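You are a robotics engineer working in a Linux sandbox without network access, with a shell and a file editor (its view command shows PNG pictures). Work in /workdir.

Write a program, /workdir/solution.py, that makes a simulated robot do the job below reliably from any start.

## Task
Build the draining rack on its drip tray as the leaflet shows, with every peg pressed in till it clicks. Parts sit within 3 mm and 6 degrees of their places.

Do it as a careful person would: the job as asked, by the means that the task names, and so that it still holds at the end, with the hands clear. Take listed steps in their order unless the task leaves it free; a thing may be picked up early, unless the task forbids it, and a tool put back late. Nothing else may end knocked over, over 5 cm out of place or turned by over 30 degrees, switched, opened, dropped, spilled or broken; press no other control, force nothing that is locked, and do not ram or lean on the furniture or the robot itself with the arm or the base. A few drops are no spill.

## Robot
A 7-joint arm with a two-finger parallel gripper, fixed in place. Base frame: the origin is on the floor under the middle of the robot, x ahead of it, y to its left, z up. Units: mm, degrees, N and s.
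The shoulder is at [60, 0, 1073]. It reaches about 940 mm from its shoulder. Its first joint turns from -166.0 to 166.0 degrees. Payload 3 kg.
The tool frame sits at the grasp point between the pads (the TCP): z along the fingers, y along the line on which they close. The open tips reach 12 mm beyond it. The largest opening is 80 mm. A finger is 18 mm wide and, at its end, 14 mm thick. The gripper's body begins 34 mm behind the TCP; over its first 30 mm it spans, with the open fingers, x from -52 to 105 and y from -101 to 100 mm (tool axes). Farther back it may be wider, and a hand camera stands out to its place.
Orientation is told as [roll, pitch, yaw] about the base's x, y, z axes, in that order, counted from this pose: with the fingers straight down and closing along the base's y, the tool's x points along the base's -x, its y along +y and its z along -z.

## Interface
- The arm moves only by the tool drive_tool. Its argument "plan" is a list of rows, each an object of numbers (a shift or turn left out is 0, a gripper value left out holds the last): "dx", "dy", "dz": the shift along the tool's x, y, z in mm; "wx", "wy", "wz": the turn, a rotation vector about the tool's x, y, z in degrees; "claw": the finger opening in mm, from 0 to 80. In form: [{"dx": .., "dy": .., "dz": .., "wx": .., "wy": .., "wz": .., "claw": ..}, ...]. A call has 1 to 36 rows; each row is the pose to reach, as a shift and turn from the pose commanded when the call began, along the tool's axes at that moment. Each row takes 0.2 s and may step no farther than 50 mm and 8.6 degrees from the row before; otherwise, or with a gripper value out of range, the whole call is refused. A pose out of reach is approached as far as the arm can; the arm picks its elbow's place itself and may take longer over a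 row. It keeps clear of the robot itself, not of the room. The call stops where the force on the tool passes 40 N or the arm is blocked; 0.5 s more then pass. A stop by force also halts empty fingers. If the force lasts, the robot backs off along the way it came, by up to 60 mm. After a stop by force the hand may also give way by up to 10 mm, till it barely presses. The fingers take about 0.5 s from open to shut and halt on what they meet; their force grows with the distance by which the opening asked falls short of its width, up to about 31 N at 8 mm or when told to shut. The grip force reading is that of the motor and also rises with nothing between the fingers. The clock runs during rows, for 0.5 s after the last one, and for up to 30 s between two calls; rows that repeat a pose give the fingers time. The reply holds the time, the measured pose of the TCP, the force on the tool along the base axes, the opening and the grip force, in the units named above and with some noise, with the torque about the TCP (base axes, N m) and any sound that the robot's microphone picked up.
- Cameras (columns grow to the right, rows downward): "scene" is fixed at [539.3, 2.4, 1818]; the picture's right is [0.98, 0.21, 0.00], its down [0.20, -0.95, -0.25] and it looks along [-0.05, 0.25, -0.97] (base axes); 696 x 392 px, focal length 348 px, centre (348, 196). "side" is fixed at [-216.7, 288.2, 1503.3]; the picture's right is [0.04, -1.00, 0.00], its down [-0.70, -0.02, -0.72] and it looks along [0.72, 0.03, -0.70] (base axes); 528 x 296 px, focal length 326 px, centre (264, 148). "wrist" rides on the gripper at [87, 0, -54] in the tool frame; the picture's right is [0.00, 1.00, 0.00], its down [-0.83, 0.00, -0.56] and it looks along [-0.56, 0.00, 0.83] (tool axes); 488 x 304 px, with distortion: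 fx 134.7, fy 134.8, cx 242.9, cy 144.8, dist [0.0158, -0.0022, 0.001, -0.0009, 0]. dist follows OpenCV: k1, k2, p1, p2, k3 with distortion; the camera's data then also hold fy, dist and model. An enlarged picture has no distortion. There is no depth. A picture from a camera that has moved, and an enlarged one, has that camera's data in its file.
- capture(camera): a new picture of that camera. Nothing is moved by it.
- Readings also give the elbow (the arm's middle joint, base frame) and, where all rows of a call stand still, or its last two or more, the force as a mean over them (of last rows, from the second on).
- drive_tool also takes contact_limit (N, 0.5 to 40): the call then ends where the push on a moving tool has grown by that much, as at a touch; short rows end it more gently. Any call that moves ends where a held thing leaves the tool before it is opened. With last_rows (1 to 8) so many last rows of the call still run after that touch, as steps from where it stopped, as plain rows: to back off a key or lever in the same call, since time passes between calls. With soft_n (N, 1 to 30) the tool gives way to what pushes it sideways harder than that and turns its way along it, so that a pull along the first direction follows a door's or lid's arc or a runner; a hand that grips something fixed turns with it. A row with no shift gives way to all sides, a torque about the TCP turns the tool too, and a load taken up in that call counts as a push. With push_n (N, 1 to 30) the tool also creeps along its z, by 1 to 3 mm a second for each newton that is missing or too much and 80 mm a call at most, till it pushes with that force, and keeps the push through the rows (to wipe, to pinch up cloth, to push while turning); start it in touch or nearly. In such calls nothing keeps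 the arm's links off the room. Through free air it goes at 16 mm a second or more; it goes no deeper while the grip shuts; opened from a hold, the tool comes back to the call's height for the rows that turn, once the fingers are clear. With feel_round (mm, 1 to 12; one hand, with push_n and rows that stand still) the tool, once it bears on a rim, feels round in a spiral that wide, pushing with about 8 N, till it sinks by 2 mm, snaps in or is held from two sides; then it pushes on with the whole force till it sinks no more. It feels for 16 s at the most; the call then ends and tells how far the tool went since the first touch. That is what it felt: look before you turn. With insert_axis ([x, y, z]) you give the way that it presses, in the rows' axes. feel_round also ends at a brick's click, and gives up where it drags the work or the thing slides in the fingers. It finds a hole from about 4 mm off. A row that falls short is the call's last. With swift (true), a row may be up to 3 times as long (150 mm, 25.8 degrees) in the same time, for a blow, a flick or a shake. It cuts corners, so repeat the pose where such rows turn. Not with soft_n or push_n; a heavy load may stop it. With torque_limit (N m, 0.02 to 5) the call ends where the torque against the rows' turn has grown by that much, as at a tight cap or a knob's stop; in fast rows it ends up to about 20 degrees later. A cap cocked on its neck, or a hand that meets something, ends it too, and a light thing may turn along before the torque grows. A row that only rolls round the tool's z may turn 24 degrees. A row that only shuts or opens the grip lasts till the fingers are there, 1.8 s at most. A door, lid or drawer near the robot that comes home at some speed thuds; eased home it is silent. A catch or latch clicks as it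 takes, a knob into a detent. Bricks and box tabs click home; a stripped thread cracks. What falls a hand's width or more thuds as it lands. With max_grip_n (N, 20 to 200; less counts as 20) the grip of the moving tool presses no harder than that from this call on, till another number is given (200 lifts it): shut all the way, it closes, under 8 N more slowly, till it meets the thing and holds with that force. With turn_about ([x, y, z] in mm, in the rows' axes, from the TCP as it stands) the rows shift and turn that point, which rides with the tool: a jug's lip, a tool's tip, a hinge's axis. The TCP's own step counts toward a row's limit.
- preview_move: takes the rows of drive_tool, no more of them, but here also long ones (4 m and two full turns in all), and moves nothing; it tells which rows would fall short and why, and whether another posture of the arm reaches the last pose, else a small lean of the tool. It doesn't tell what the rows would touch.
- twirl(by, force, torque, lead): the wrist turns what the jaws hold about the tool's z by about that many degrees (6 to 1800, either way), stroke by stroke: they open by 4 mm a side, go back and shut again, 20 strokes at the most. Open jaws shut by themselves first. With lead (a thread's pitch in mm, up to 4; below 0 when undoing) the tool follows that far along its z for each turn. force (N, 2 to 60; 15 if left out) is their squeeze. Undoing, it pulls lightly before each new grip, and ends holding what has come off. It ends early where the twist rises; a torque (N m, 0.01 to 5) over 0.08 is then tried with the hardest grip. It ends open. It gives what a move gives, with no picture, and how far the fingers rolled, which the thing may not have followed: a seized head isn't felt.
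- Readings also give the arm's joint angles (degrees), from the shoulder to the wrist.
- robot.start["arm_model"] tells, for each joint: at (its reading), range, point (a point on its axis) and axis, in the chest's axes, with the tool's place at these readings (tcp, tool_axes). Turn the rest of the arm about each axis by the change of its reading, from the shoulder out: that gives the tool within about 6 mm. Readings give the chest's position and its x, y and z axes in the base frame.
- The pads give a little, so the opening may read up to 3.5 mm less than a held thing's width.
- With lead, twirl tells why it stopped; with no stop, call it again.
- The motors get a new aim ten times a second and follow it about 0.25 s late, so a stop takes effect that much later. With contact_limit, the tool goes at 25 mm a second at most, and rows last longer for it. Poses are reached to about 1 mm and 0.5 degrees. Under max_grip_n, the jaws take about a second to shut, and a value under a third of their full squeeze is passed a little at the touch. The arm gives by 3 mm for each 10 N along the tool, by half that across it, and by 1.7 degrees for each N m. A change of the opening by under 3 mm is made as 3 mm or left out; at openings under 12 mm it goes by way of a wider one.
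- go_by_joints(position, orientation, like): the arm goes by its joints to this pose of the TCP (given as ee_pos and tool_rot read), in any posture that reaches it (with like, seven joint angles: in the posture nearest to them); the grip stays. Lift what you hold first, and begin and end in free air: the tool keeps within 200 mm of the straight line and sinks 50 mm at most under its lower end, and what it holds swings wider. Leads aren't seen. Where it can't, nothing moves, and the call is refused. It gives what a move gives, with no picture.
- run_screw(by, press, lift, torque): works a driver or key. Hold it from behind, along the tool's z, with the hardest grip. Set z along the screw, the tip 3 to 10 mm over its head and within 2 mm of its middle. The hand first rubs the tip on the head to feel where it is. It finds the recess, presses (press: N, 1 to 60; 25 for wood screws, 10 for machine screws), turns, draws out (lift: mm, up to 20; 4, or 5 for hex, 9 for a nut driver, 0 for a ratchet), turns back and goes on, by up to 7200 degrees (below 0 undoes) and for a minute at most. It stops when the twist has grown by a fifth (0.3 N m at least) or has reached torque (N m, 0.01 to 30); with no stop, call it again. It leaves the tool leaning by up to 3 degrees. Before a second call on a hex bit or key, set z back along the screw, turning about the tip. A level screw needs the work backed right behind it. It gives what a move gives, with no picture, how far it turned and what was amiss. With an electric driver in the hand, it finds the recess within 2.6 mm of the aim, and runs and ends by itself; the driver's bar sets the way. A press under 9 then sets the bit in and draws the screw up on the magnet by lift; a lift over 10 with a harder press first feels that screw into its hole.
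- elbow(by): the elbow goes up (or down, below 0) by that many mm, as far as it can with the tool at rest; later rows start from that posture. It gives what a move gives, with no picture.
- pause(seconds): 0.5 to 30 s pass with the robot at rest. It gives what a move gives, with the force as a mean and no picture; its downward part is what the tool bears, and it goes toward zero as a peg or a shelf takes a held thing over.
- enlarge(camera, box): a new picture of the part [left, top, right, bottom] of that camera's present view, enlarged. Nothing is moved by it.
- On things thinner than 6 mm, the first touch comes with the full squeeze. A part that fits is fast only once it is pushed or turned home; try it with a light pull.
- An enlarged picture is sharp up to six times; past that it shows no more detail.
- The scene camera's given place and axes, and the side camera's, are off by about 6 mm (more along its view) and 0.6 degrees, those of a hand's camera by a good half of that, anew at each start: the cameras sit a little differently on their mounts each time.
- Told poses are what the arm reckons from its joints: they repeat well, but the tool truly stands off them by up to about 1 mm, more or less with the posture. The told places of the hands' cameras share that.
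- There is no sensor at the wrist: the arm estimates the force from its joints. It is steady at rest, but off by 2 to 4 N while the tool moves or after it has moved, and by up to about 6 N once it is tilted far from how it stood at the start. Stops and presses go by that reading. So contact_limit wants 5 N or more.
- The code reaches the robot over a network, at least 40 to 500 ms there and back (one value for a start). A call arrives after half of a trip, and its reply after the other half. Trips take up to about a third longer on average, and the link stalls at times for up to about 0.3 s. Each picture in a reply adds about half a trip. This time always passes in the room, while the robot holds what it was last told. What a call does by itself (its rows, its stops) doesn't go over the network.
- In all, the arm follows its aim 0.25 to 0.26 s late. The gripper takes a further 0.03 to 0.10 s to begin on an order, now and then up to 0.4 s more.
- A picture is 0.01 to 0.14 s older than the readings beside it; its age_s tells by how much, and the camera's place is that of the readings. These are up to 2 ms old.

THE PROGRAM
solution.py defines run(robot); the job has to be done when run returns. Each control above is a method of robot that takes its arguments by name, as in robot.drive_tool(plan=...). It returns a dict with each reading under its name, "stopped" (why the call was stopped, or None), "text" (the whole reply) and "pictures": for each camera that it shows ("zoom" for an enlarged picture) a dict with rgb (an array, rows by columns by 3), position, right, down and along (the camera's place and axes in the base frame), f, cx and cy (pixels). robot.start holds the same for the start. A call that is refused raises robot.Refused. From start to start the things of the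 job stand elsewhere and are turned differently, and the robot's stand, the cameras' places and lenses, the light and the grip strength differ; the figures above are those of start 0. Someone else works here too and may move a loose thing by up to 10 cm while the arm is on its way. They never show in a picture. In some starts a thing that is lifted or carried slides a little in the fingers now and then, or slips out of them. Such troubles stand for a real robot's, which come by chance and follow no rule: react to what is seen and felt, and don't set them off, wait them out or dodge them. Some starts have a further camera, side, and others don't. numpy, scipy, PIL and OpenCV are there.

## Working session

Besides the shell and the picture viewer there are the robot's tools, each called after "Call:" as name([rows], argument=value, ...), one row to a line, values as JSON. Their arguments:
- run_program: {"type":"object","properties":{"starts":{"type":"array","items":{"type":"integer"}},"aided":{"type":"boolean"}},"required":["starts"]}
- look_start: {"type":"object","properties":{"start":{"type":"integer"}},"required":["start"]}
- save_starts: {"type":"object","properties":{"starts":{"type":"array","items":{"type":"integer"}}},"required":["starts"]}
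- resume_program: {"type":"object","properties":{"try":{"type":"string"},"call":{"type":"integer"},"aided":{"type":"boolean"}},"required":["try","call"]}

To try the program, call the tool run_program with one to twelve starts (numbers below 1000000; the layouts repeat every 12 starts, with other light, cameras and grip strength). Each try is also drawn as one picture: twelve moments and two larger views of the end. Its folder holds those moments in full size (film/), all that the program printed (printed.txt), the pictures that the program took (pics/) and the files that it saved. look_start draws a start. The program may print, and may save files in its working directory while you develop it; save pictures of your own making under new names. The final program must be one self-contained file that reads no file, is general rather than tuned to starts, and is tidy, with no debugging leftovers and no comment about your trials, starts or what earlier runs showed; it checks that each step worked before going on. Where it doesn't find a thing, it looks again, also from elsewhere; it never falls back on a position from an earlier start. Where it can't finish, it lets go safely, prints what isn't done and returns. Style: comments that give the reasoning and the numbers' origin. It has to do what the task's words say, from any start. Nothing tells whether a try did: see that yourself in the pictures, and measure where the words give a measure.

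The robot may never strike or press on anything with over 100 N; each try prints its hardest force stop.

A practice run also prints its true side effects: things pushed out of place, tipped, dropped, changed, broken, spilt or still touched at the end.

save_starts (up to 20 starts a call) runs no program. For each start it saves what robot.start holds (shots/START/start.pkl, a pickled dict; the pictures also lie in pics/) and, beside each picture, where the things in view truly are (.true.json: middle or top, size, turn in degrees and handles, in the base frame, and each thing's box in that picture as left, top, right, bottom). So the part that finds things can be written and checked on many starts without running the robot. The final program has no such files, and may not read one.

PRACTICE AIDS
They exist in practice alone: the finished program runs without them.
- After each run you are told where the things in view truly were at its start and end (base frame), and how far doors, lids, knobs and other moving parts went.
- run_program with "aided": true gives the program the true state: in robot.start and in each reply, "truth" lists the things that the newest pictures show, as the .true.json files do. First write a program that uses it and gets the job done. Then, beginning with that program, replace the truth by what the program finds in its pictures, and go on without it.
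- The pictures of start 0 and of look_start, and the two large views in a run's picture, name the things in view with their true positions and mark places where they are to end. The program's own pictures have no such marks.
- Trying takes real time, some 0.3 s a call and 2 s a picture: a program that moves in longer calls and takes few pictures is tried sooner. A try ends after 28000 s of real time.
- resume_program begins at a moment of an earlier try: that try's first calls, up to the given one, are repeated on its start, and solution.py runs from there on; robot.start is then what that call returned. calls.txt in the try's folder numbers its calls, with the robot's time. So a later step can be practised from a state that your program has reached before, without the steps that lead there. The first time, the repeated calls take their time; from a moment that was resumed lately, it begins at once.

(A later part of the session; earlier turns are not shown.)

```bash
cd /workdir; sed -n 1,260p src/p4_vision.py
```

```text
# --------------------------------------------------------------------------------------------- vision

# Each material is a line in the plane of log(red / green) and log(green / blue), from glare to deep
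# shade, with the tray taken as white. They were read off wrist pictures under varied light.
MATERIALS = {
    "board": [(0.09, 0.00), (0.24, 0.20)],
    "table": [(-0.17, 0.12), (-0.13, 0.03), (-0.05, -0.02)],
    "dark": [(0.00, 0.00), (0.00, -0.08)],  # all that is grey; of that only the dark counts
    "green": [(-0.40, 0.13), (-0.90, 0.22)],
    "pale wood": [(0.01, 0.10), (0.10, 0.22), (0.20, 0.29), (0.32, 0.52)],
    "red wood": [(0.27, 0.27), (0.40, 0.42), (0.50, 0.60)],
}


def sigmoid(x):
    return 0.5 + 0.5 * np.tanh(x / 2)


def sample(image, pixels):
    """The image's values at a two-dimensional array of pixel places."""
    pixels = pixels.astype(np.float32)
    return cv2.remap(image, pixels[..., 0], pixels[..., 1], cv2.INTER_LINEAR, borderMode=cv2.BORDER_REPLICATE)


class Camera:
    """What is learnt about a camera: how it truly sits against its told pose, and its colour cast."""

    def __init__(self):
        self.mount, self.white = pose(), np.full(3, 215.0)


class View:
    """An enlarged, so undistorted, picture; for the wrist camera with the tool's pose and opening."""

    def __init__(self, picture, camera, tool=None, opening=None):
        self.rgb = picture["rgb"].astype(np.float32)
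        self.size = np.array(self.rgb.shape[1::-1])
        self.f, self.centre = picture["f"], np.array([picture["cx"], picture["cy"]]) - 0.5
        self.told = frame([picture["right"], picture["down"], picture["along"]], picture["position"])
        self.camera, self.tool, self.opening = camera, tool, opening
        self.depths, self.likeness = None, {}

    @property
    def pose(self):
        return self.told @ self.camera.mount

    def project(self, points):
        """Pixels of points in the camera's frame."""
        return self.centre + self.f * points[..., :2] / np.maximum(points[..., 2:], 1)

    def cells(self, points, border=0):
        """The row and column of each point, and whether it lies in the picture."""
        pixels = self.project(points)
        inside = ((pixels >= border) & (pixels <= self.size - 1 - border)).all(-1) & (points[..., 2] > 10)
        pixels = np.clip(pixels + 0.5, 0, self.size - 1).astype(int)
        return (pixels[..., 1], pixels[..., 0]), inside

    def cover(self, parts=()):
        """Notes for each pixel how far off the hand or one of these parts is there."""
        body = HAND.skin(3)
        hand = np.vstack([both_fingers(FINGER.skin(1.5), self.opening), body[body[:, 0] < 30]])
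        points = np.vstack([apply(self.tool, hand)] + [apply(p.pose, p.kind.shape.skin(1.5)) for p in parts])
        points = apply(inv(self.pose), points)
        cells, inside = self.cells(points)
        depths = np.full(self.rgb.shape[:2], np.inf, np.float32)
        np.minimum.at(depths, (cells[0][inside], cells[1][inside]), points[inside, 2])
        size = 2 * int(self.f / 110) + 3  # closes the gaps between the points, from 100 mm on
        self.depths = cv2.erode(depths, np.ones((size, size), np.uint8))

    def like(self, colour):
        """How much each pixel looks like this material, from 0 to 1."""
        if not self.likeness:
            white = self.camera.white
            logs = np.log(cv2.GaussianBlur(self.rgb, (0, 0), 0.8) * (white[1] / white).astype(np.float32) + 4)
            tint = (logs[..., 0] - logs[..., 1]) + 1j * (logs[..., 1] - logs[..., 2])
            gaps = {}
            for name, line in MATERIALS.items():
                line = [complex(*point) for point in line]
                gaps[name] = np.min([abs(tint - a - (b - a) * np.clip(((tint - a) / (b - a)).real, 0, 1))
                                     for a, b in zip(line, line[1:])], axis=0)
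            for name, gap in gaps.items():
                rival = np.min([g for other, g in gaps.items() if other != name], axis=0)
                self.likeness[name] = sigmoid((rival - gap) / 0.02).astype(np.float32)
            self.likeness["dark"] *= sigmoid((np.log(0.5 * white[1]) - logs[..., 1]) / 0.12)
            washed_out = sigmoid((self.rgb[..., :2].min(2) - 247) / 2)  # glare leaves pale wood no colour
            self.likeness["pale wood"] = np.maximum(self.likeness["pale wood"], 0.6 * washed_out)
        return self.likeness[colour]


def outline(view, shape, T):
    """Points about 3 pixels apart on the visible edges of a shape at the pose T in the camera's frame.

    Gives the points in the shape's frame, their outward normals in the picture and their inner colours.
    """
    eye = inv(T)[:3, 3]
    loops = [(corners, colour, False) for corners, colour in zip(shape.pieces, shape.colours)]
    loops += [(corners, colour, True) for corners, facing, colour in shape.marks
              if angle(facing, (eye - corners[0]) / norm(eye - corners[0])) < 78]
    body = np.zeros(view.rgb.shape[:2], np.uint8)
    found = [(np.zeros((0, 3)), np.zeros((0, 2)), np.zeros(0, object), np.zeros(0, bool))]
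    for corners, colour, is_mark in loops:
        seen = apply(T, corners)
        if seen[:, 2].min() < 5:
            continue
        pixels = view.project(seen)
        a = cv2.convexHull(pixels.astype(np.float32), returnPoints=False)[:, 0]
        if not is_mark:
            cv2.fillConvexPoly(body, np.round(pixels[a] * 16).astype(np.int32), 1, shift=4)
        b = np.roll(a, -1)
        sides = pixels[b] - pixels[a]
        lengths = norm(sides, axis=1) + 1e-9
        ends = np.cumsum(lengths)
        along = np.arange(1.5, ends[-1], 3)
        i = np.searchsorted(ends, along)
        near, far = (ends[i] - along) / seen[a[i], 2], (along - ends[i] + lengths[i]) / seen[b[i], 2]
        points = corners[a[i]] + (corners[b[i]] - corners[a[i]]) * (far / (near + far))[:, None]
        normals = sides[i, ::-1] * (1, -1) / lengths[i, None]
        found.append((points, normals, np.full(len(i), colour, object), np.full(len(i), is_mark)))
    points, normals, colours, marked = (np.concatenate(column) for column in zip(*found))
    seen = apply(T, points)
    cells, keep = view.cells(seen, border=5)
    beyond, _ = view.cells(seen + np.c_[normals, np.zeros(len(seen))] * seen[:, 2:] * 2.5 / view.f)
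    keep &= marked | (body[beyond] == 0)  # where two pieces meet there is no edge
    if view.depths is not None:
        keep &= view.depths[cells] > seen[:, 2] - 6
    return points[keep], normals[keep], colours[keep]


def edges(view, pixels, normals, colours, reach):
    """The four best edges within reach along each normal: their offsets in pixels and their strengths."""
    steps = np.arange(-int(reach) - 3, int(reach) + 3.1, 0.5)
    lines = pixels[:, None] + steps[:, None] * normals[:, None]
    sideways = (normals[:, ::-1] * (1, -1))[:, None]
    profile = sum(sample(view.rgb, lines + k * sideways) for k in (-1, 0, 1)) / 3
    slope = 2 * gaussian_filter1d(profile, 1.8, axis=1, order=1)
    steep = norm(slope, axis=2)
    strength = np.tanh(norm(slope / (profile + 25), axis=2) / 0.08)
    for colour in set(colours) - {None}:  # an edge counts more where the part's own colour ends
        mine = colours == colour
        ending = -2 * gaussian_filter1d(sample(view.like(colour), lines[mine]), 3, axis=1, order=1)
        strength[mine] *= 0.4 + 0.6 * np.tanh(np.maximum(ending, -0.03) / 0.1)
    before, after = np.roll(steep, 1, 1), np.roll(steep, -1, 1)
    strength *= (steep >= before) & (steep > after) & (abs(steps) <= reach)
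    offsets = steps + np.clip(0.25 * (before - after) / (before - 2 * steep + after - 1e-6), -0.5, 0.5)
    best = np.argsort(-strength, axis=1)[:, :4]
    return np.take_along_axis(offsets, best, 1), np.take_along_axis(strength, best, 1)


@dataclass
class Match:
    values: np.ndarray
    support: float  # the share of the visible outline that lies on an edge of the picture
    length: int     # points on the visible outline
    detail: float   # as support, but ends and notches, which alone fix some value, count as much as long sides

    @property
    def quality(self):
        return (self.support + self.detail) / 2


def fit(scene, doubt, reaches):
    """Finds the values that lay outlines on the pictures' edges.

    scene(values) lists (view, shape, pose in that camera's frame). doubt is how far each value may be
    expected to lie from 0, and reaches how far edges are sought in each round, in mm.
    """
    doubt = np.array(doubt, float)
    values = np.zeros(len(doubt))
    for reach in reaches:
        varied = [scene(values + step) for step in 0.01 * np.eye(len(values))]
        found = []
        for k, (view, shape, T) in enumerate(scene(values)):
            points, normals, colours = outline(view, shape, T)
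            if len(points) < 5:
                continue
            seen = apply(T, points)
            pixels, scale = view.project(seen), view.f / np.median(seen[:, 2])
            slopes = [np.sum((view.project(apply(other[k][2], points)) - pixels) * normals, 1) / 0.01
                      for other in varied]
            span = np.clip(reach * scale, 2.5, 40)
            found.append((np.transpose(slopes), *edges(view, pixels, normals, colours, span),
                          np.full(len(points), span), np.full(len(points), max(1.0, 0.6 * scale))))
        if not found:
            return Match(values, 0.0, 0, 0.0)
        slopes, offsets, strengths, spans, slack = (np.concatenate(column) for column in zip(*found))
        step, rows = np.zeros(len(values)), np.arange(len(slopes))
        for share in (0.8, 0.6, 0.45, 0.35, 0.3, 0.3):  # each point trusts the strong edge near the fit so far
            misses = offsets - (slopes @ step)[:, None]
            weights = strengths / (1 + (misses / (share * spans[:, None])) ** 2) ** 2
            choice = weights.argmax(1)
            weighted = slopes.T * weights[rows, choice] / 4  # neighbours err alike: taken as 2 pixels each
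            step = np.linalg.solve(weighted @ slopes + np.diag(doubt ** -2),
                                   weighted @ offsets[rows, choice] - values / doubt ** 2)
        values = values + step
    misses = offsets - (slopes @ step)[:, None]
    hits = np.max(np.minimum(1, strengths / 0.3) * (abs(misses) < slack[:, None]), axis=1)
    leverage = np.sum(slopes @ inv(slopes.T @ slopes + np.diag(doubt ** -2)) * slopes, 1)
    return Match(values, hits.mean(), len(hits), np.average(hits, weights=leverage + 1e-9))


def freedom(T, shifts, turns):
    """Six steps for nudged(): these shifts along T's axes and these turns about them."""
    return block_diag(T[:3, :3].T * np.array(shifts)[:, None], T[:3, :3].T * np.array(turns)[:, None])


def looseness(kind, T, size):
    """Steps that each move the part's outline by about size; a long part slides more easily lengthwise."""
    half = np.vstack(kind.shape.pieces).max(0)
    radii = np.sqrt(np.sum(half ** 2) - half ** 2)
    return freedom(T, size * np.maximum(1, half / 35), np.minimum(2 * size, np.degrees(size / radii)))


def fit_pose(views, shape, guess, steps, reaches=(4, 2.5, 1.5, 1)):
    """Fits a pose that may differ from the guess by about one of each of the steps."""
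    steps = steps[steps.any(1)]
    cameras, count = [inv(view.pose) for view in views], len(steps)
    # The arm's told poses are up to 1 mm off, so each of several views may shift a little on its own.
    play = 0.4 * (len(views) > 1)

    def scene(values):
        T = nudged(guess, values[:count] @ steps)
        shifts = pose(play * values[count:].reshape(-1, 2) @ (X, Y))
        return [(view, shape, shift @ camera @ T) for view, camera, shift in zip(views, cameras, shifts)]

    match = fit(scene, np.ones(count + 2 * len(views)), reaches)
    return nudged(guess, match.values[:count] @ steps), match


def contrast(views, shape, T, tries, gap):
    """For poses near T: how unlike the picture is gap mm inside and outside the outline, from 0 to 1."""
    total, count = np.zeros(len(tries)), 40  # what shows only a short piece of outline counts for less
    for view in views:
        camera = inv(view.pose)
        points, normals, colours = outline(view, shape, camera @ T)
        if len(points) < 5:
            continue
        every = len(points) // 120 + 1
        points, normals, colours = points[::every], normals[::every], colours[::every]
        seen = apply(camera @ tries, points)
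        pixels = view.project(seen)
        across = normals * np.clip(gap * view.f / np.median(seen[..., 2]), 1.5, 15)
        inner, outer = sample(view.rgb, pixels - across), sample(view.rgb, pixels + across)
        strength = np.tanh(norm((inner - outer) / ((inner + outer) / 2 + 25), axis=2) / 0.4)
        for colour in set(colours) - {None}:
            mine, like = colours == colour, view.like(colour)
            ending = sample(like, (pixels - across)[:, mine]) - sample(like, (pixels + across)[:, mine])
            strength[:, mine] = 0.3 * strength[:, mine] + 0.7 * ending
        total, count = total + every * strength.sum(1), count + every * len(points)
    return total / count


def grope(views, shape, T, steps):
    """Homes in on a pose from several steps off, by ever closer random tries. Gives it with its contrast."""
    rng = np.random.default_rng(0)
    for size in (1.5, 1.2, 1, 0.8, 0.6, 0.4, 0.25):
        moves = rng.normal(0, size, (250, len(steps))) @ steps
        scores = contrast(views, shape, T, nudged(T, moves), 3.5 * size)
        T = nudged(T, moves[np.argsort(-scores)[:8]].mean(0))
```

```bash
cd /workdir; sed -n 261,500p src/p4_vision.py
```

```text
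    return T, contrast(views, shape, T, T[None], 1.5)[0]


def shown(views, colour, points):
    """The colour's likeness summed over the views at these points, and how many views see each one."""
    total = count = 0
    for view in views:
        cells, inside = view.cells(apply(inv(view.pose).astype(np.float32), points.astype(np.float32)))
        inside &= view.depths[cells] > 1e6  # what a known thing may account for is left out
        total, count = total + view.like(colour)[cells] * inside, count + inside
    return total, count


def evidence(views, kind, poses):
    """How much more of its colours the views show on the part than round it, for a stack of poses."""
    score = 0
    for colour, on, off in kind.probes:
        total, count = shown(views, colour, apply(poses, np.vstack([on, off])))
        share = (total + 0.05) / (count + 0.25)  # a point that no view sees counts as 0.2
        score = score + share[:, :len(on)].mean(1) - 0.6 * share[:, len(on):].mean(1)
    return score / len(kind.probes)


def candidates(views, kind, room, near=None):
    """Poses in which the views may show such a part, each with its contrast, less a little for being far off."""
    grid = np.mgrid[slice(*TABLE_AREA[0], 6), slice(*TABLE_AREA[1], 6), :1]
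    spots = grid.reshape(3, -1).T.astype(float)
    spots[:, 2] = room.solid[room.cells(spots)]
    wanted = room.top(spots, 0) < spots[:, 2] + 35  # not on the leaflet, whose drawings look like parts
    if near is not None:
        wanted &= norm(apply(room.tray, spots)[:, :2] - near[:2], axis=1) < 160
    colour, on, _ = kind.probes[0]
    middle, skin = pose(-on.mean(0)), spread(kind.shape.skin(3), 60)
    leaning = about(Y, (45, 60, 75, 105, 120, 135)) if kind.clicks else ()  # a peg often falls across an edge
    found = []
    for rest in (*(rest for rest, _ in kind.rests), *leaning):
        turned = rest @ middle
        places = spots - kind.shape.lowest(turned) * Z
        total, seen = shown(views, colour, apply(room.tray, places))
        share = (total / (seen + 0.5)).reshape(grid.shape[1:3])
        # No part is over 55 wide: a wider patch of its colour is furniture. Thin lines are colour fringes.
        share = cv2.morphologyEx(share, cv2.MORPH_TOPHAT, np.ones((11, 11), np.uint8))
        share = cv2.GaussianBlur(share, (0, 0), 1).ravel() * wanted
        best = np.argsort(-share)[:700]
        best = best[share[best] > 0.15]
        if not len(best):
            continue
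        yaws = [0] if kind.is_round and abs(rest[2, 2]) > 0.9 else np.arange(0, 360, 7)
        poses = room.tray @ (pose(places[best, None], np.multiply.outer(yaws, Z)) @ turned).reshape(-1, 4, 4)
        poses = raised(poses, -room.lift(poses, skin))
        scores = np.concatenate([evidence(views, kind, part) for part in np.array_split(poses, len(yaws) // 8 + 1)])
        for _ in range(4):
            if scores.max() > 0.15:
                T = poses[scores.argmax()]
                scores[norm((poses - T)[:, :3, 3], axis=1) < 30] = 0
                T, score = grope(views, kind.shape, T, looseness(kind, T, 3.5))
                if -8 < room.lift(T, skin) < 8:  # it neither floats nor sinks
                    found.append((T, score - (0 if near is None else norm(T[:2, 3] - near[:2]) / 2000)))
    return found


def lookalikes(kind, T):
    """Poses that look much like T: a bar rolled onto another face, the divider with its fins turned."""
    if kind is DIVIDER:
        return T @ about(Z, (0, 30, 60))
    return T @ about(X, (0, 90, 180, 270)) if kind in (BEARER, RAIL) else T[None]


def laid_flat(kind, T, room):
    """The nearest pose in which the part rests flat on the table, the board or the tray's floor."""
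    ups = np.array([(rest @ symmetry)[2, :3] for rest, _ in kind.rests for symmetry in kind.symmetries])
    up = T[:3, :3] @ ups[np.argmax(ups @ T[2, :3])]
    flat = nudged(T, np.r_[0, 0, 0, swing(up, Z)])
    gaps = room.tray[2, 3] + np.array([TABLE_Z, BOARD_Z, 0]) - kind.shape.lowest(flat)
    return raised(flat, gaps[abs(gaps).argmin()])


def realigned(views, kind, T, match):
    """A bar's long edges fit anywhere along it, and its holes one pitch off: so a fit is tried all along it."""
    if kind.is_round or kind is DIVIDER or match.detail > 0.88:
        return T, match
    starts = T @ pose(np.outer(range(-105, 106, 7), X))
    other = max((fit_pose(views, kind.shape, start, looseness(kind, start, 1)) for start in starts),
                key=lambda item: item[1].quality)
    return other if other[1].quality > match.quality + 0.08 else (T, match)


def measure(views, kind, guess, room):
    """The exact pose of a loose part from close views, and how well it matches."""
    shape, skin = kind.shape, kind.shape.skin(4)
    groped, _ = grope(views, shape, guess, looseness(kind, guess, 2.5))
    fits = [fit_pose(views, shape, T, looseness(kind, T, 2)) for T in lookalikes(kind, groped)]

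    def score(T, match):  # a pose that floats or sinks by more than the pictures' error is unlikely
        return match.quality - np.clip(abs(room.lift(T, skin)) - 3, 0, 8) / 40

    scores = [score(*item) for item in fits]
    # Pictures tell tilt and height least well. So a pose that rests flat wins if it fits about as well.
    for T in (*lookalikes(kind, guess), fits[np.argmax(scores)][0]):
        flat = laid_flat(kind, T, room)
        flat, _ = grope(views, shape, flat, looseness(kind, flat, 2.5) * (1, 1, 0, 0, 0, 1))
        fits.append(fit_pose(views, shape, flat, np.diag((2, 2, 0.3, 0, 0, 2)), (2.5, 1.5, 1)))
        scores.append(score(*fits[-1]) + 0.06)
    T, match = realigned(views, kind, *fits[np.argmax(scores)])
    sunk = -room.lift(T, skin)
    return raised(T, sunk * (0 < sunk < 3)), match


def measure_hold(view, kind, expected):
    """The pose of a part in the fingers, where it can only slide and turn flat between the pads."""
    x, y, z = view.tool[:3, :3].T
    lever = np.cross(np.radians(y), (expected - view.tool)[:3, 3])
    slips = np.array([np.r_[x, 0, 0, 0], np.r_[z, 0, 0, 0], np.r_[lever, y]])
    play = np.array([np.r_[0.5 * y, 0, 0, 0], np.r_[0, 0, 0, 0.3 * x], np.r_[0, 0, 0, 0.3 * z],
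                     np.r_[0, 0, 0, expected[:3, 2] * 3 * (kind is DIVIDER)]])
    down = -(x[2] * slips[0] + z[2] * slips[1])

    def best_of(starts, freedom):
        fits = [fit_pose([view], kind.shape, nudged(expected, start), np.vstack([freedom, play]), (3, 2, 1.5, 1))
                for start in starts]
        scores = [match.detail - start.any() * (0.05 if match.quality > 0.7 else 0.2)
                  - norm(turn_of(T @ inv(expected))) / 100 for start, (T, match) in zip(starts, fits)]
        return max(scores), fits[np.argmax(scores)]

    # Sliding straight down is by far the likeliest. One picture can be read in several ways, so a part
    # that has slid, and still more one that has turned, must fit clearly better. Pegs are too light to turn.
    score, best = best_of(np.outer(range(0, MOST_SLIDE + 1, 3), down), np.vstack([0.5 * slips, 0.7 * down]))
    if score < 0.65 and not kind.clicks:
        others = np.array(list(itertools.product((-4, 0, 4), (-5, 0, 5, 10, 15), (-12, -6, 0, 6, 12))))
        other_score, other = best_of(others @ slips, 2 * slips)
        if other_score > score + 0.1 and other[1].length > 100:
            best = other
    return realigned([view], kind, *best)


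def measure_miss(view, kind, held, seat, carrier):
    """For a peg that stands on the rim of its hole: its pose, and its seat, as one and the same picture shows them.

    The touch tells the foot's height, which a picture from one side can't.
    """
    foot, rim = kind.foot(held), kind.foot(raised(seat, kind.entry))
    ray = foot - view.pose[:3, 3]
    held = pose(ray * (rim[2] - 0.5 - foot[2]) / ray[2]) @ held
    tilts = [np.r_[np.cross(np.radians(axis), held[:3, 3] - foot), axis] for axis in (X, Y)]
    held, _ = fit_pose([view], kind.shape, held, np.vstack([np.diag((1.5, 1.5, 0.2, 0, 0, 0)), tilts]), (2.5, 1.5, 1))
    shape, T = carrier
    seen, match = fit_pose([view], shape, T, np.diag((1.0, 1, 0, 0, 0, 0.3)), (2.5, 1.5, 1))
    return held, seen @ inv(T) @ seat if match.quality > 0.6 else seat


def footness(view, T):
    """Whether the end of a plate peg at T that points to the camera is its foot (above 0) or its top.

    From the end face to the side, the shading steps twice on the chamfered foot and once on the rounded
    top. A hidden end shows no step, and gives about 0.
    """
    eye = (inv(T) @ view.pose)[:3, 3]
    radii, heights = np.transpose([(1.5, -40), *FOOT, (6, -35)])
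    along = np.linspace(0, 3, 61)
    radii, heights = (np.interp(along, range(4), values) for values in (radii, heights * -np.sign(eye[2])))
    turns = np.arctan2(eye[1], eye[0]) + np.radians(np.arange(-52, 53, 3))[:, None]
    points = np.stack(np.broadcast_arrays(radii * np.cos(turns), radii * np.sin(turns), heights), -1)
    shade = np.log(sample(view.rgb, view.project(apply(inv(view.pose) @ T, points))).mean(2) + 10)
    shade = shade.reshape(5, 7, -1).mean(1)
    steps = np.tanh(abs(shade[:, 4:] - shade[:, :-4]) / 0.08)  # samples 20 and 40 lie on the chamfer's edges
    return np.median(steps[:, 34:43].max(1) - 0.6 * steps[:, 14:29].max(1))


def match_tray(view, around, span, cell, margin, yaws, heights):
    """Slides a plan of the tray and its surroundings over the picture, as seen from above.

    Tries each yaw and floor height within span of the point around. Gives the likeness and the pose.
    """
    (u0, u1), (v0, v1) = TRAY_AREA
    corner = np.array([u0 - margin[0], v0 - margin[1]])
    v, u = np.mgrid[corner[1]:v1 + margin[1]:cell, corner[0]:u1 + margin[0]:cell]
    plan = np.full(u.shape + (2,), (-0.14, -0.15), np.float32)  # redness and brightness against the tray's
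    plan[HeightMap.within(u, v, BOARD_AREA)] = 0.21, -0.7
    plan[HeightMap.within(u, v, TRAY_AREA)] = 0, 0
    green = np.round((FITTINGS.skin(3)[:, :2] - corner) / cell).astype(int)
    plan[green[:, 1], green[:, 0]] = -0.4, -0.6
    plan[np.hypot(u - RING[0], v - RING[1]) < 27] = 0, 0
    logs = np.log(cv2.GaussianBlur(view.rgb, (0, 0), 1) + 4)
    channels = [logs[..., 0] - logs[..., 1], np.ascontiguousarray(logs[..., 1])]
    rows, columns = (n + 2 * int(span / cell) for n in u.shape)
    grid = np.stack([*np.mgrid[:rows, :columns][::-1], np.zeros((rows, columns))], -1) * cell
    grid[..., :2] += corner - int(span / cell) * cell
    best = (-1, None)
    for yaw, height in itertools.product(yaws, heights):
        T = pose((*around[:2], height), yaw * Z)
        pixels = view.project(apply(inv(view.pose) @ raised(T, RIM_Z), grid))
        likeness = sum(weight * cv2.matchTemplate(sample(channel, pixels), plan[..., k].copy(), cv2.TM_CCOEFF_NORMED)
                       for k, (channel, weight) in enumerate(zip(channels, (0.7, 0.3))))
        _, peak, _, where = cv2.minMaxLoc(likeness)
        if peak > best[0]:
            best = (peak, T @ pose((*((np.array(where) - int(span / cell)) * cell), 0)))
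    return best


def pad_edges(opening):
    """Two sharp edges of each black pad, on the camera's side: its tip and its back."""
    lines = both_fingers(np.array([(9, 2.5, 9.4), (9, 7.5, 9.4), (9, 9.2, 0), (9, 9.2, 8)]), opening)
    return Shape([], None, [(line, X, None) for line in lines.reshape(4, 2, 3)])


def calibrate(views, pad_views, tray):
    """Fits the tray's pose and the wrist camera's mount together; the pads tie the camera to the tool."""
    all_pads = [(view, pad_edges(view.opening)) for view in pad_views]
    camera = views[0].camera
    for pads, reaches in (([], (10, 8, 6, 4, 3)), (all_pads, (5, 3, 2, 1.5, 1, 1))):
        mount = camera.mount

        def scene(values):
            undo = inv(mount @ pose(values[:3], values[3:6]))
            trays = pose(values[10:].reshape(-1, 3)) @ nudged(tray, np.r_[values[6:9], 0, 0, values[9]])
            return ([(view, FITTINGS, undo @ inv(view.told) @ T) for view, T in zip(views, trays)]
                    + [(view, shape, undo @ inv(view.told) @ view.tool) for view, shape in pads])

        # The mount's shift and turn, the tray's shift and yaw, and the error of the arm's pose in each view.
        match = fit(scene, (3, 3, 5, 0.5, 0.5, 0.5, 10, 10, 15, 3) + (0.5, 0.5, 0.5) * len(views), reaches)
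        camera.mount = mount @ pose(match.values[:3], match.values[3:6])
        tray = nudged(tray, np.r_[match.values[6:9], 0, 0, match.values[9]])
    return tray, match


def tray_white(views, tray):
    """The colour of the bare tray, leaving out what is overexposed."""
    floor = apply(tray, np.mgrid[-60:61:6, -80:81:6, :1].reshape(3, -1).T)
    colours = []
    for view in views:
        cells, inside = view.cells(apply(inv(view.pose), floor))
        colours.append(view.rgb[cells][inside])
    colours = np.vstack(colours)
    limit = max(245, np.percentile(colours.max(1), 10))
    return np.median(colours[colours.max(1) <= limit], axis=0)


def is_there(views, shape, T, match):
    """True fits rest on edges for over 0.7 of the outline and have a contrast over 0.55; false ones far less."""
    return match.length > 25 and match.support > 0.62 and contrast(views, shape, T, T[None], 1.5)[0] > 0.3
```

```bash
cd /workdir; sed -n 1,340p src/p5_job.py
```

```text
# ------------------------------------------------------------------------------------------------ job

@dataclass(eq=False)
class Part:
    kind: Kind
    pose: np.ndarray
    seated: bool = False
    strayed: bool = False  # it fell or was moved, so a peg may have changed ends
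    blocked: bool = False  # the hand found no way to it
    doubted: bool = False  # things were jostled since it was last seen in its seat


@dataclass(eq=False)
class Seat:
    kind: Kind
    offset: np.ndarray  # the part's pose there, from the one part that carries it, else from the tray
    on: tuple = ()      # the seats of the parts that carry it
    part: Part = None   # known once it has been in there

    @property
    def filled(self):
        return self.part is not None and self.part.seated


def leaflet():
    """The seats in the order of the leaflet's steps; of the rails the one by the ring gets its pegs first."""
    bearers = [Seat(BEARER, pose((u, 0, 13), 90 * Z)) for u in (SEAT_U, -SEAT_U)]
    rails = [Seat(RAIL, pose((0, v, 25)), tuple(bearers)) for v in (NOTCH_V, -NOTCH_V)]
    pegs = [Seat(PEG, pose((u, 0, PEG_IN_RAIL)), (rail,)) for rail in rails for u in HOLES]
    pot = Seat(POT, pose((*RING, 45)))
    tall_pegs = [Seat(TALL_PEG, pose((*socket, 65))) for socket in SOCKETS]
    return [*bearers, *rails, *pegs, pot, Seat(DIVIDER, pose(13 * Z), (pot,)), *tall_pegs]


class Job:
    BENCH_Z = 750  # about the height of the bench; the tray's own is then measured
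    # An empty hand travels this high over the tray: above the tallest part, even one that was moved.
    SAFE_HEIGHT = 165
    # Shifts away from the robot, the smallest first, for a pose in free air that is too far or too near.
    DETOURS = np.array(sorted(range(-400, 201, 20), key=abs))

    def __init__(self, robot):
        self.robot, self.arm = robot, Arm(robot)
        self.camera = Camera()
        self.lens = robot.start["pictures"]["wrist"]
        self.eye = inv(self.arm.pose) @ View(self.lens, self.camera).told  # in the tool's frame
        self.tray, self.parts, self.seats = None, [], leaflet()
        self.load = None      # the held part and its pose in the tool's frame
        self.jostled = False  # whether the loose tray may have been pushed since it was last measured
        self.rng = np.random.default_rng(0)

    def others(self, part):
        return [other for other in self.parts if other is not part]

    def room(self, without=None):
        return HeightMap(self.tray, self.others(without))

    def on_tray(self, part):
        return HeightMap.within(*(inv(self.tray) @ part.pose)[:2, 3], TRAY_AREA, 10)

    def carrier(self, seat):
        """The shape and the measured pose, made level, of what a seat is reckoned from."""
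        if len(seat.on) != 1:
            return FITTINGS, self.tray
        part = seat.on[0].part
        return part.kind.shape, pose(part.pose[:3, 3], turn_of(part.pose)[2] * Z)

    def target(self, seat):
        return self.carrier(seat)[1] @ seat.offset

    # ---- moving and looking

    def travel(self, goal, claw=None):
        """Up, across and down: as low as is safe with a part, so that one that slips doesn't fall far."""
        arm = self.arm
        height = 0
        if self.tray is not None:
            openings = np.linspace(arm.width, arm.width if claw is None else claw, 3)
            points = [HAND.skin(12), *both_fingers(FINGER.skin(7), openings)]
            if self.load:
                points.append(apply(self.load[1], self.load[0].kind.shape.skin(8)))
            else:
                height = self.tray[2, 3] + self.SAFE_HEIGHT
            way = np.vstack([arm.aim[None], arm.path(goal, 12, 4)])
            room = self.room(self.load and self.load[0])
            height = max(height, np.max(way[:, 2, 3] + 15 - room.clearance(way, np.vstack(points), 20)))
        (*rise, top), (*descent, over) = self.climb(arm.aim, height), self.climb(goal, height)
        for via in (*rise, top)[1:]:
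            arm.go(via)
        arm.go(over, claw)
        for via in descent[::-1]:
            arm.go(via)

    def climb(self, T, height):
        """The way from T straight up to this height. If that is out of reach, it bends after 100 mm."""
        if height < T[2, 3] + 1:
            return [T]
        top = raised(T, height - T[2, 3])
        if height < T[2, 3] + 100 or np.isfinite(self.arm.solve(top[None])[1][0]):
            return [T, top]
        outward = about(Z, self.arm.bearing(top[:3, 3]))[:3, 0]
        return [T, raised(T, 100), self.arm.eased(pose(np.outer(self.DETOURS, outward)) @ top)]

    def shoot(self, points=None, zoom=4):
        """A wrist picture from where the hand is: of all that it sees, or closed in on these points."""
        size = np.array(self.lens["rgb"].shape[1::-1])
        middle, share = size / 2, 1
        if points is not None:
            seen = apply(inv(self.arm.pose @ self.eye), points)
            pixels = (self.lens["cx"], self.lens["cy"]) + self.lens["f"] * seen[:, :2] / np.maximum(seen[:, 2:], 10)
            low, high = np.clip(pixels.min(0) - 14, 0, size), np.clip(pixels.max(0) + 14, 0, size)
            share = np.clip(np.max((high - low) / size), 1 / zoom, 1)
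            middle = np.clip((low + high) / 2, share * size / 2, size - share * size / 2)
        box = np.r_[middle - share * size / 2, middle + share * size / 2]
        reply = self.arm.listen(self.robot.enlarge(camera="wrist", box=[int(round(edge)) for edge in box]))
        return View(reply["pictures"]["zoom"], self.camera, self.arm.pose, self.arm.width)

    def hover(self, point, height, ahead=0, aside=0, yaw=0, lean=0, claw=80):
        """Takes the hand over a point, the camera on the robot's side; or as near to that as it can."""
        bearing = self.arm.bearing(point)
        shifts = self.DETOURS
        offsets = np.c_[ahead + shifts, np.full(len(shifts), aside), height + np.maximum(-shifts, 0) / 3]
        poses = pose(point, bearing * Z) @ pose(offsets, yaw * Z) @ about(Y, -lean) @ DOWN
        if self.tray is not None:
            short = self.tray[2, 3] + self.SAFE_HEIGHT - poses[:, 2, 3]
            poses = self.over_all(raised(poses, np.maximum(short, 0)), claw)
        self.travel(self.arm.eased(poses), claw)

    def over_all(self, poses, opening):
        """The poses, raised where need be so that the hand stays 30 mm clear of all that is known."""
        hand = np.vstack([HAND.skin(12), both_fingers(FINGER.skin(7), opening)])
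        return raised(poses, np.maximum(30 - self.room().clearance(poses, hand, 30), 0))

    def look(self, part, T, yaw=0):
        """Two close views, 110 mm apart, of a part that is thought to be at T."""
        corners = apply(T, np.vstack(part.kind.shape.pieces))
        top = np.r_[T[:2, 3], corners[:, 2].max()]
        offsets = corners - top
        radii = norm(offsets[:, :2], axis=1)
        facing = about(Z, self.arm.bearing(top))[:3, :3]
        # Views from along a lying part would tell little of its height: they are taken across it.
        across = np.cross(Z, offsets[radii.argmax()]) / radii.max() if radii.max() > 35 else facing[:, 1]
        nearer = 1 if (self.arm.pose[:3, 3] - top) @ across > 0 else -1
        views = []
        for side in (nearer, -nearer):
            ahead, aside, _ = 55 * side * across @ facing
            self.hover(top, 85 + 0.7 * radii.max(), ahead, aside, yaw)
            views.append(self.shoot(corners))
            views[-1].cover(self.others(part))
        return views

    # ---- finding things

    def find_tray(self):
        """Finds the tray from the ceiling, then from above it, and calibrates the wrist camera on it."""
        arm, middle = self.arm, np.array([[np.mean(TRAY_AREA[0]), 0, 0]])
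        for swivel in (0, -70, 70):  # the arm may hide too much: then it swings aside
            if swivel:
                aside = about(Z, arm.bearing(arm.pose[:3, 3]) + swivel)
                self.travel(pose(arm.shoulder) @ aside @ pose((400, 0, 50)) @ DOWN)
            size = self.robot.start["pictures"]["scene"]["rgb"].shape
            view = View(self.robot.enlarge(camera="scene", box=[0, 0, size[1], size[0]])["pictures"]["zoom"], Camera())
            axis = view.pose[:3, 2]
            centre = view.pose[:3, 3] + axis * (self.BENCH_Z - view.pose[2, 3]) / axis[2]
            likeness, rough = match_tray(view, centre, 600, 8, (330, 130), range(0, 360, 5), [self.BENCH_Z])
            if likeness < 0.45:
                continue
            centre = apply(rough, middle)[0]
            self.hover(centre, 300, ahead=-40)
            wide = self.shoot()
            yaws = turn_of(rough)[2] + np.add.outer((0, 180), range(-8, 9, 2)).ravel()
            likeness, tray = match_tray(wide, centre, 130, 3, (40, 40), yaws, self.BENCH_Z + np.arange(-48, 49, 8))
            if likeness < 0.65:
                continue
            self.tray = tray
            # Views from different distances, sides and leans tell the camera's errors from the tray's place.
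            centre, corners = apply(tray, middle)[0], apply(tray, np.vstack(FITTINGS.pieces))
            views, pad_views = [self.shoot(corners)], []
            for height, ahead, yaw, lean in ((200, -70, 0, 25), (200, -20, 80, 0), (200, -20, -80, 0),
                                             (180, 30, 0, -22)):
                self.hover(centre, height, ahead, yaw=yaw, lean=lean)
                views.append(self.shoot(corners))
            for opening in (30, 70):  # leaning back, the camera has the white tray behind the pads
                self.hover(tray[:3, 3], 130, ahead=-45, lean=-22, claw=opening)
                pad_views.append(self.shoot(apply(arm.pose, both_fingers(FINGER.skin(7), opening))))
            self.camera.white = tray_white(views, tray)
            self.tray, match = calibrate(views, pad_views, tray)
            if match.support > 0.7:
                arm.bench = self.tray
                return
            self.tray, self.camera.mount = None, pose()
        raise Trouble("the tray was not found")

    def track_tray(self):
        """Measures the tray anew if it may have been pushed. What sits on it has gone along."""
        if not self.jostled:
            return
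        corners, views = apply(self.tray, np.vstack(FITTINGS.pieces)), []
        for aside in (-50, 50):
            self.hover(corners.mean(0), 200, -20, aside)
            views.append(self.shoot(corners))
            views[-1].cover(self.parts)
        tray, match = fit_pose(views, FITTINGS, self.tray, np.diag((5.0, 5, 0.3, 0, 0, 2)), (10, 8, 6, 4, 2.5, 1.5))
        move, self.jostled = tray @ inv(self.tray), False
        for part in self.parts:
            part.doubted = True
        # Two views are good to about 1 mm, so a smaller change is no news.
        if match.support > 0.6 and norm((apply(move, corners) - corners)[:, :2], axis=1).max() > 1.5:
            move[2, 3] = 0
            self.tray = move @ self.tray
            for part in self.parts:
                if part.seated:
                    part.pose = move @ part.pose

    def survey(self, spots, yaw=0, height=290):
        """Wide views from high over these places in the tray's frame."""
        views = []
        for spot in apply(self.tray, np.array(spots, float)):
            self.hover(spot, height, ahead=-50, yaw=yaw)
            views.append(self.shoot(apply(pose(spot, self.arm.bearing(spot) * Z),
                                          block((-200, 230), (-280, 280), (0,)))))
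        return views

    def survey_bench(self, again=False):
        along = np.arange(-420, 600, 190) + 95 * again
        if norm(self.arm.pose[:3, 3] - apply(self.tray, 600 * X[None])) < 600:
            along = along[::-1]
        return self.survey([(u, 40 if again else -30, 0) for u in along], yaw=40 * again)

    def confirm(self, part, guess):
        """Looks closely where the part may be, and takes its pose from that if it is there."""
        room, views = self.room(part), self.look(part, guess)
        T, match = measure(views, part.kind, guess, room)
        if 0.55 < match.support < 0.76:  # in doubt: glare and shadows fall differently from another side
            views += self.look(part, T, yaw=60)
            T, match = max((measure(views, part.kind, start, room) for start in (guess, T)),
                           key=lambda item: item[1].quality)
        taken = any(other.kind.shape.distance(apply(inv(other.pose), T[None, :3, 3]))[0] < 2
                    for other in self.others(part) if other.kind is not POT)  # by a part that is known already
        if taken or not is_there(views, part.kind.shape, T, match):
            return False
        known = part.pose is not None and norm((T - part.pose)[:3, 3]) < 25 and angle(T[:3, 2], part.pose[:3, 2]) < 45
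        part.pose = T
        if part.kind is PEG and not known:
            self.tell_ends(part)
        return True

    def tell_ends(self, peg):
        """Looks at both ends of a peg that has fallen, from 45 degrees above, to see which is its foot."""
        peg.strayed = True
        if abs(peg.pose[2, 2]) > 0.9:  # one that still stands is taken to be the right way up
            peg.pose = peg.pose @ UPSIDE_DOWN if peg.pose[2, 2] < 0 else peg.pose
            return
        axis, scores = peg.pose[:3, 2], []
        bearing = self.arm.bearing(peg.pose[:3, 3])
        yaw = (np.degrees(np.arctan2(axis[1], axis[0])) - bearing) % 180 - 90  # the hand's length along the peg
        for end in (-1, 1):
            eye = peg.pose[:3, 3] + 140 * end * axis * (1, 1, 0)
            above = pose(eye + 55 * Z, (bearing + yaw) * Z) @ pose(60 * X) @ DOWN
            detours = pose(np.outer(self.DETOURS, about(Z, bearing)[:3, 0]))
            self.travel(self.arm.eased(self.over_all(detours @ above, 80)), 80)
            view = self.shoot(apply(peg.pose, 40 * end * Z[None]), zoom=6)
            view.cover(self.others(peg))
            T, _ = fit_pose([view], PEG.shape, peg.pose, freedom(peg.pose, (0.7, 0.7, 0.7), (0.5, 0.5, 0)), (2, 1))
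            scores.append(footness(view, T))
        if scores[1] > scores[0]:
            peg.pose = peg.pose @ UPSIDE_DOWN

    def search(self, part, views, near=None):
        for view in views:
            view.cover(self.others(part))
        found = candidates(views, part.kind, self.room(part), near)
        if part.kind.clicks:  # a peg may also have rolled close beside or under another part
            found += candidates(views, part.kind, HeightMap(self.tray, []), near)
        likeliest, least = [], 0.2 if part.kind.clicks else 0.3  # a peg is only 6 pixels wide in these views
        for T, score in sorted(found, key=lambda item: -item[1]):
            if score > least and all(norm((T - other)[:3, 3]) > 15 for other in likeliest):
                likeliest.append(T)
        return any(self.confirm(part, T) for T in likeliest[:3])

    def locate(self, part):
        """Finds a part afresh: where it was last, then round there and all over the bench, each in two ways."""
        if self.confirm(part, part.pose):
            return
        last = part.pose[:3, 3]
        spot = apply(inv(self.tray), last[None])[0] * (1, 1, 0)
        if not (self.search(part, self.survey([spot - 80 * X, spot + 80 * X]), last)
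                or self.search(part, self.survey([spot - 40 * Y, spot + 80 * Y], 60, 200), last)
                or self.search(part, self.survey_bench()) or self.search(part, self.survey_bench(again=True))):
            raise Trouble("it was not found")

    def find_parts(self):
        """Pegs are looked for in their holder when their turn comes; all other parts lie anywhere."""
        for kind, rows, half in ((PEG, HOLDER_PLATE_V, 40), (TALL_PEG, [HOLDER_TALL_V], 65)):
            self.parts += [Part(kind, self.tray @ pose((u, v, BOARD_Z + half))) for v in rows for u in HOLDER_U]
        missing = [POT, DIVIDER, RAIL, RAIL, BEARER, BEARER]
        for again in (False, True):
            views = self.survey_bench(again)
            for kind in list(missing):
                part = Part(kind, None)
                if self.search(part, views):
                    self.parts.append(part)
                    missing.remove(kind)
            if not missing:
                return
        raise Trouble("not found: " + ", ".join(kind.name for kind in missing))

    def notice_changes(self, part):
        """Loose parts nearby that are no longer where they were are found again, so as not to hit them."""
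        view = self.shoot()
        for other in self.others(part):
            if not other.seated and not other.kind.clicks and norm((other.pose - part.pose)[:3, 3]) < 330:
                view.cover(self.others(other))
                T, match = fit_pose([view], other.kind.shape, other.pose, np.diag((2.0, 2, 0, 0, 0, 1)), (4, 3))
                if match.length > 25 and match.support < 0.45:
                    self.locate(other)

    # ---- handling

    def take(self, part, plan):
        arm, shape, planner = self.arm, part.kind.shape, Planner(self.arm, self.room(part))
        run_up = planner.run_up(plan.pick, plan.opening)
        start = pose(run_up) @ plan.pick
        # A last look, with the finger tips clear of the part: it may have been moved meanwhile.
        above = raised(start, max(0, apply(part.pose, shape.skin(8))[:, 2].max() + 25 - start[2, 3]))
        self.travel(above, plan.opening)
        view = self.shoot(apply(part.pose, shape.skin(8)))
        view.cover(self.others(part))
        T, match = realigned([view], part.kind, *fit_pose([view], shape, part.pose, np.diag((2, 2, 0.3, 0.3, 0.3, 1))))
        if match.length > 40 and (match.support < 0.5 or norm((T - part.pose)[:3, 3]) > 4):
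            raise Trouble("it is no longer where it was")
        if above[2, 3] > start[2, 3] + 1 and arm.slide((start - arm.aim)[:3, 3], 10):
            raise Trouble("the hand met something")
        arm.settle(start)
        if arm.slide(-run_up, 10) and norm((arm.pose - plan.pick)[:3, 3]) > 3:
            arm.slide(run_up / 2)
            raise Trouble("the fingers met something")
        if planner.rests_on_tips(plan.pick, plan.opening) and not arm.state["stopped"]:
```

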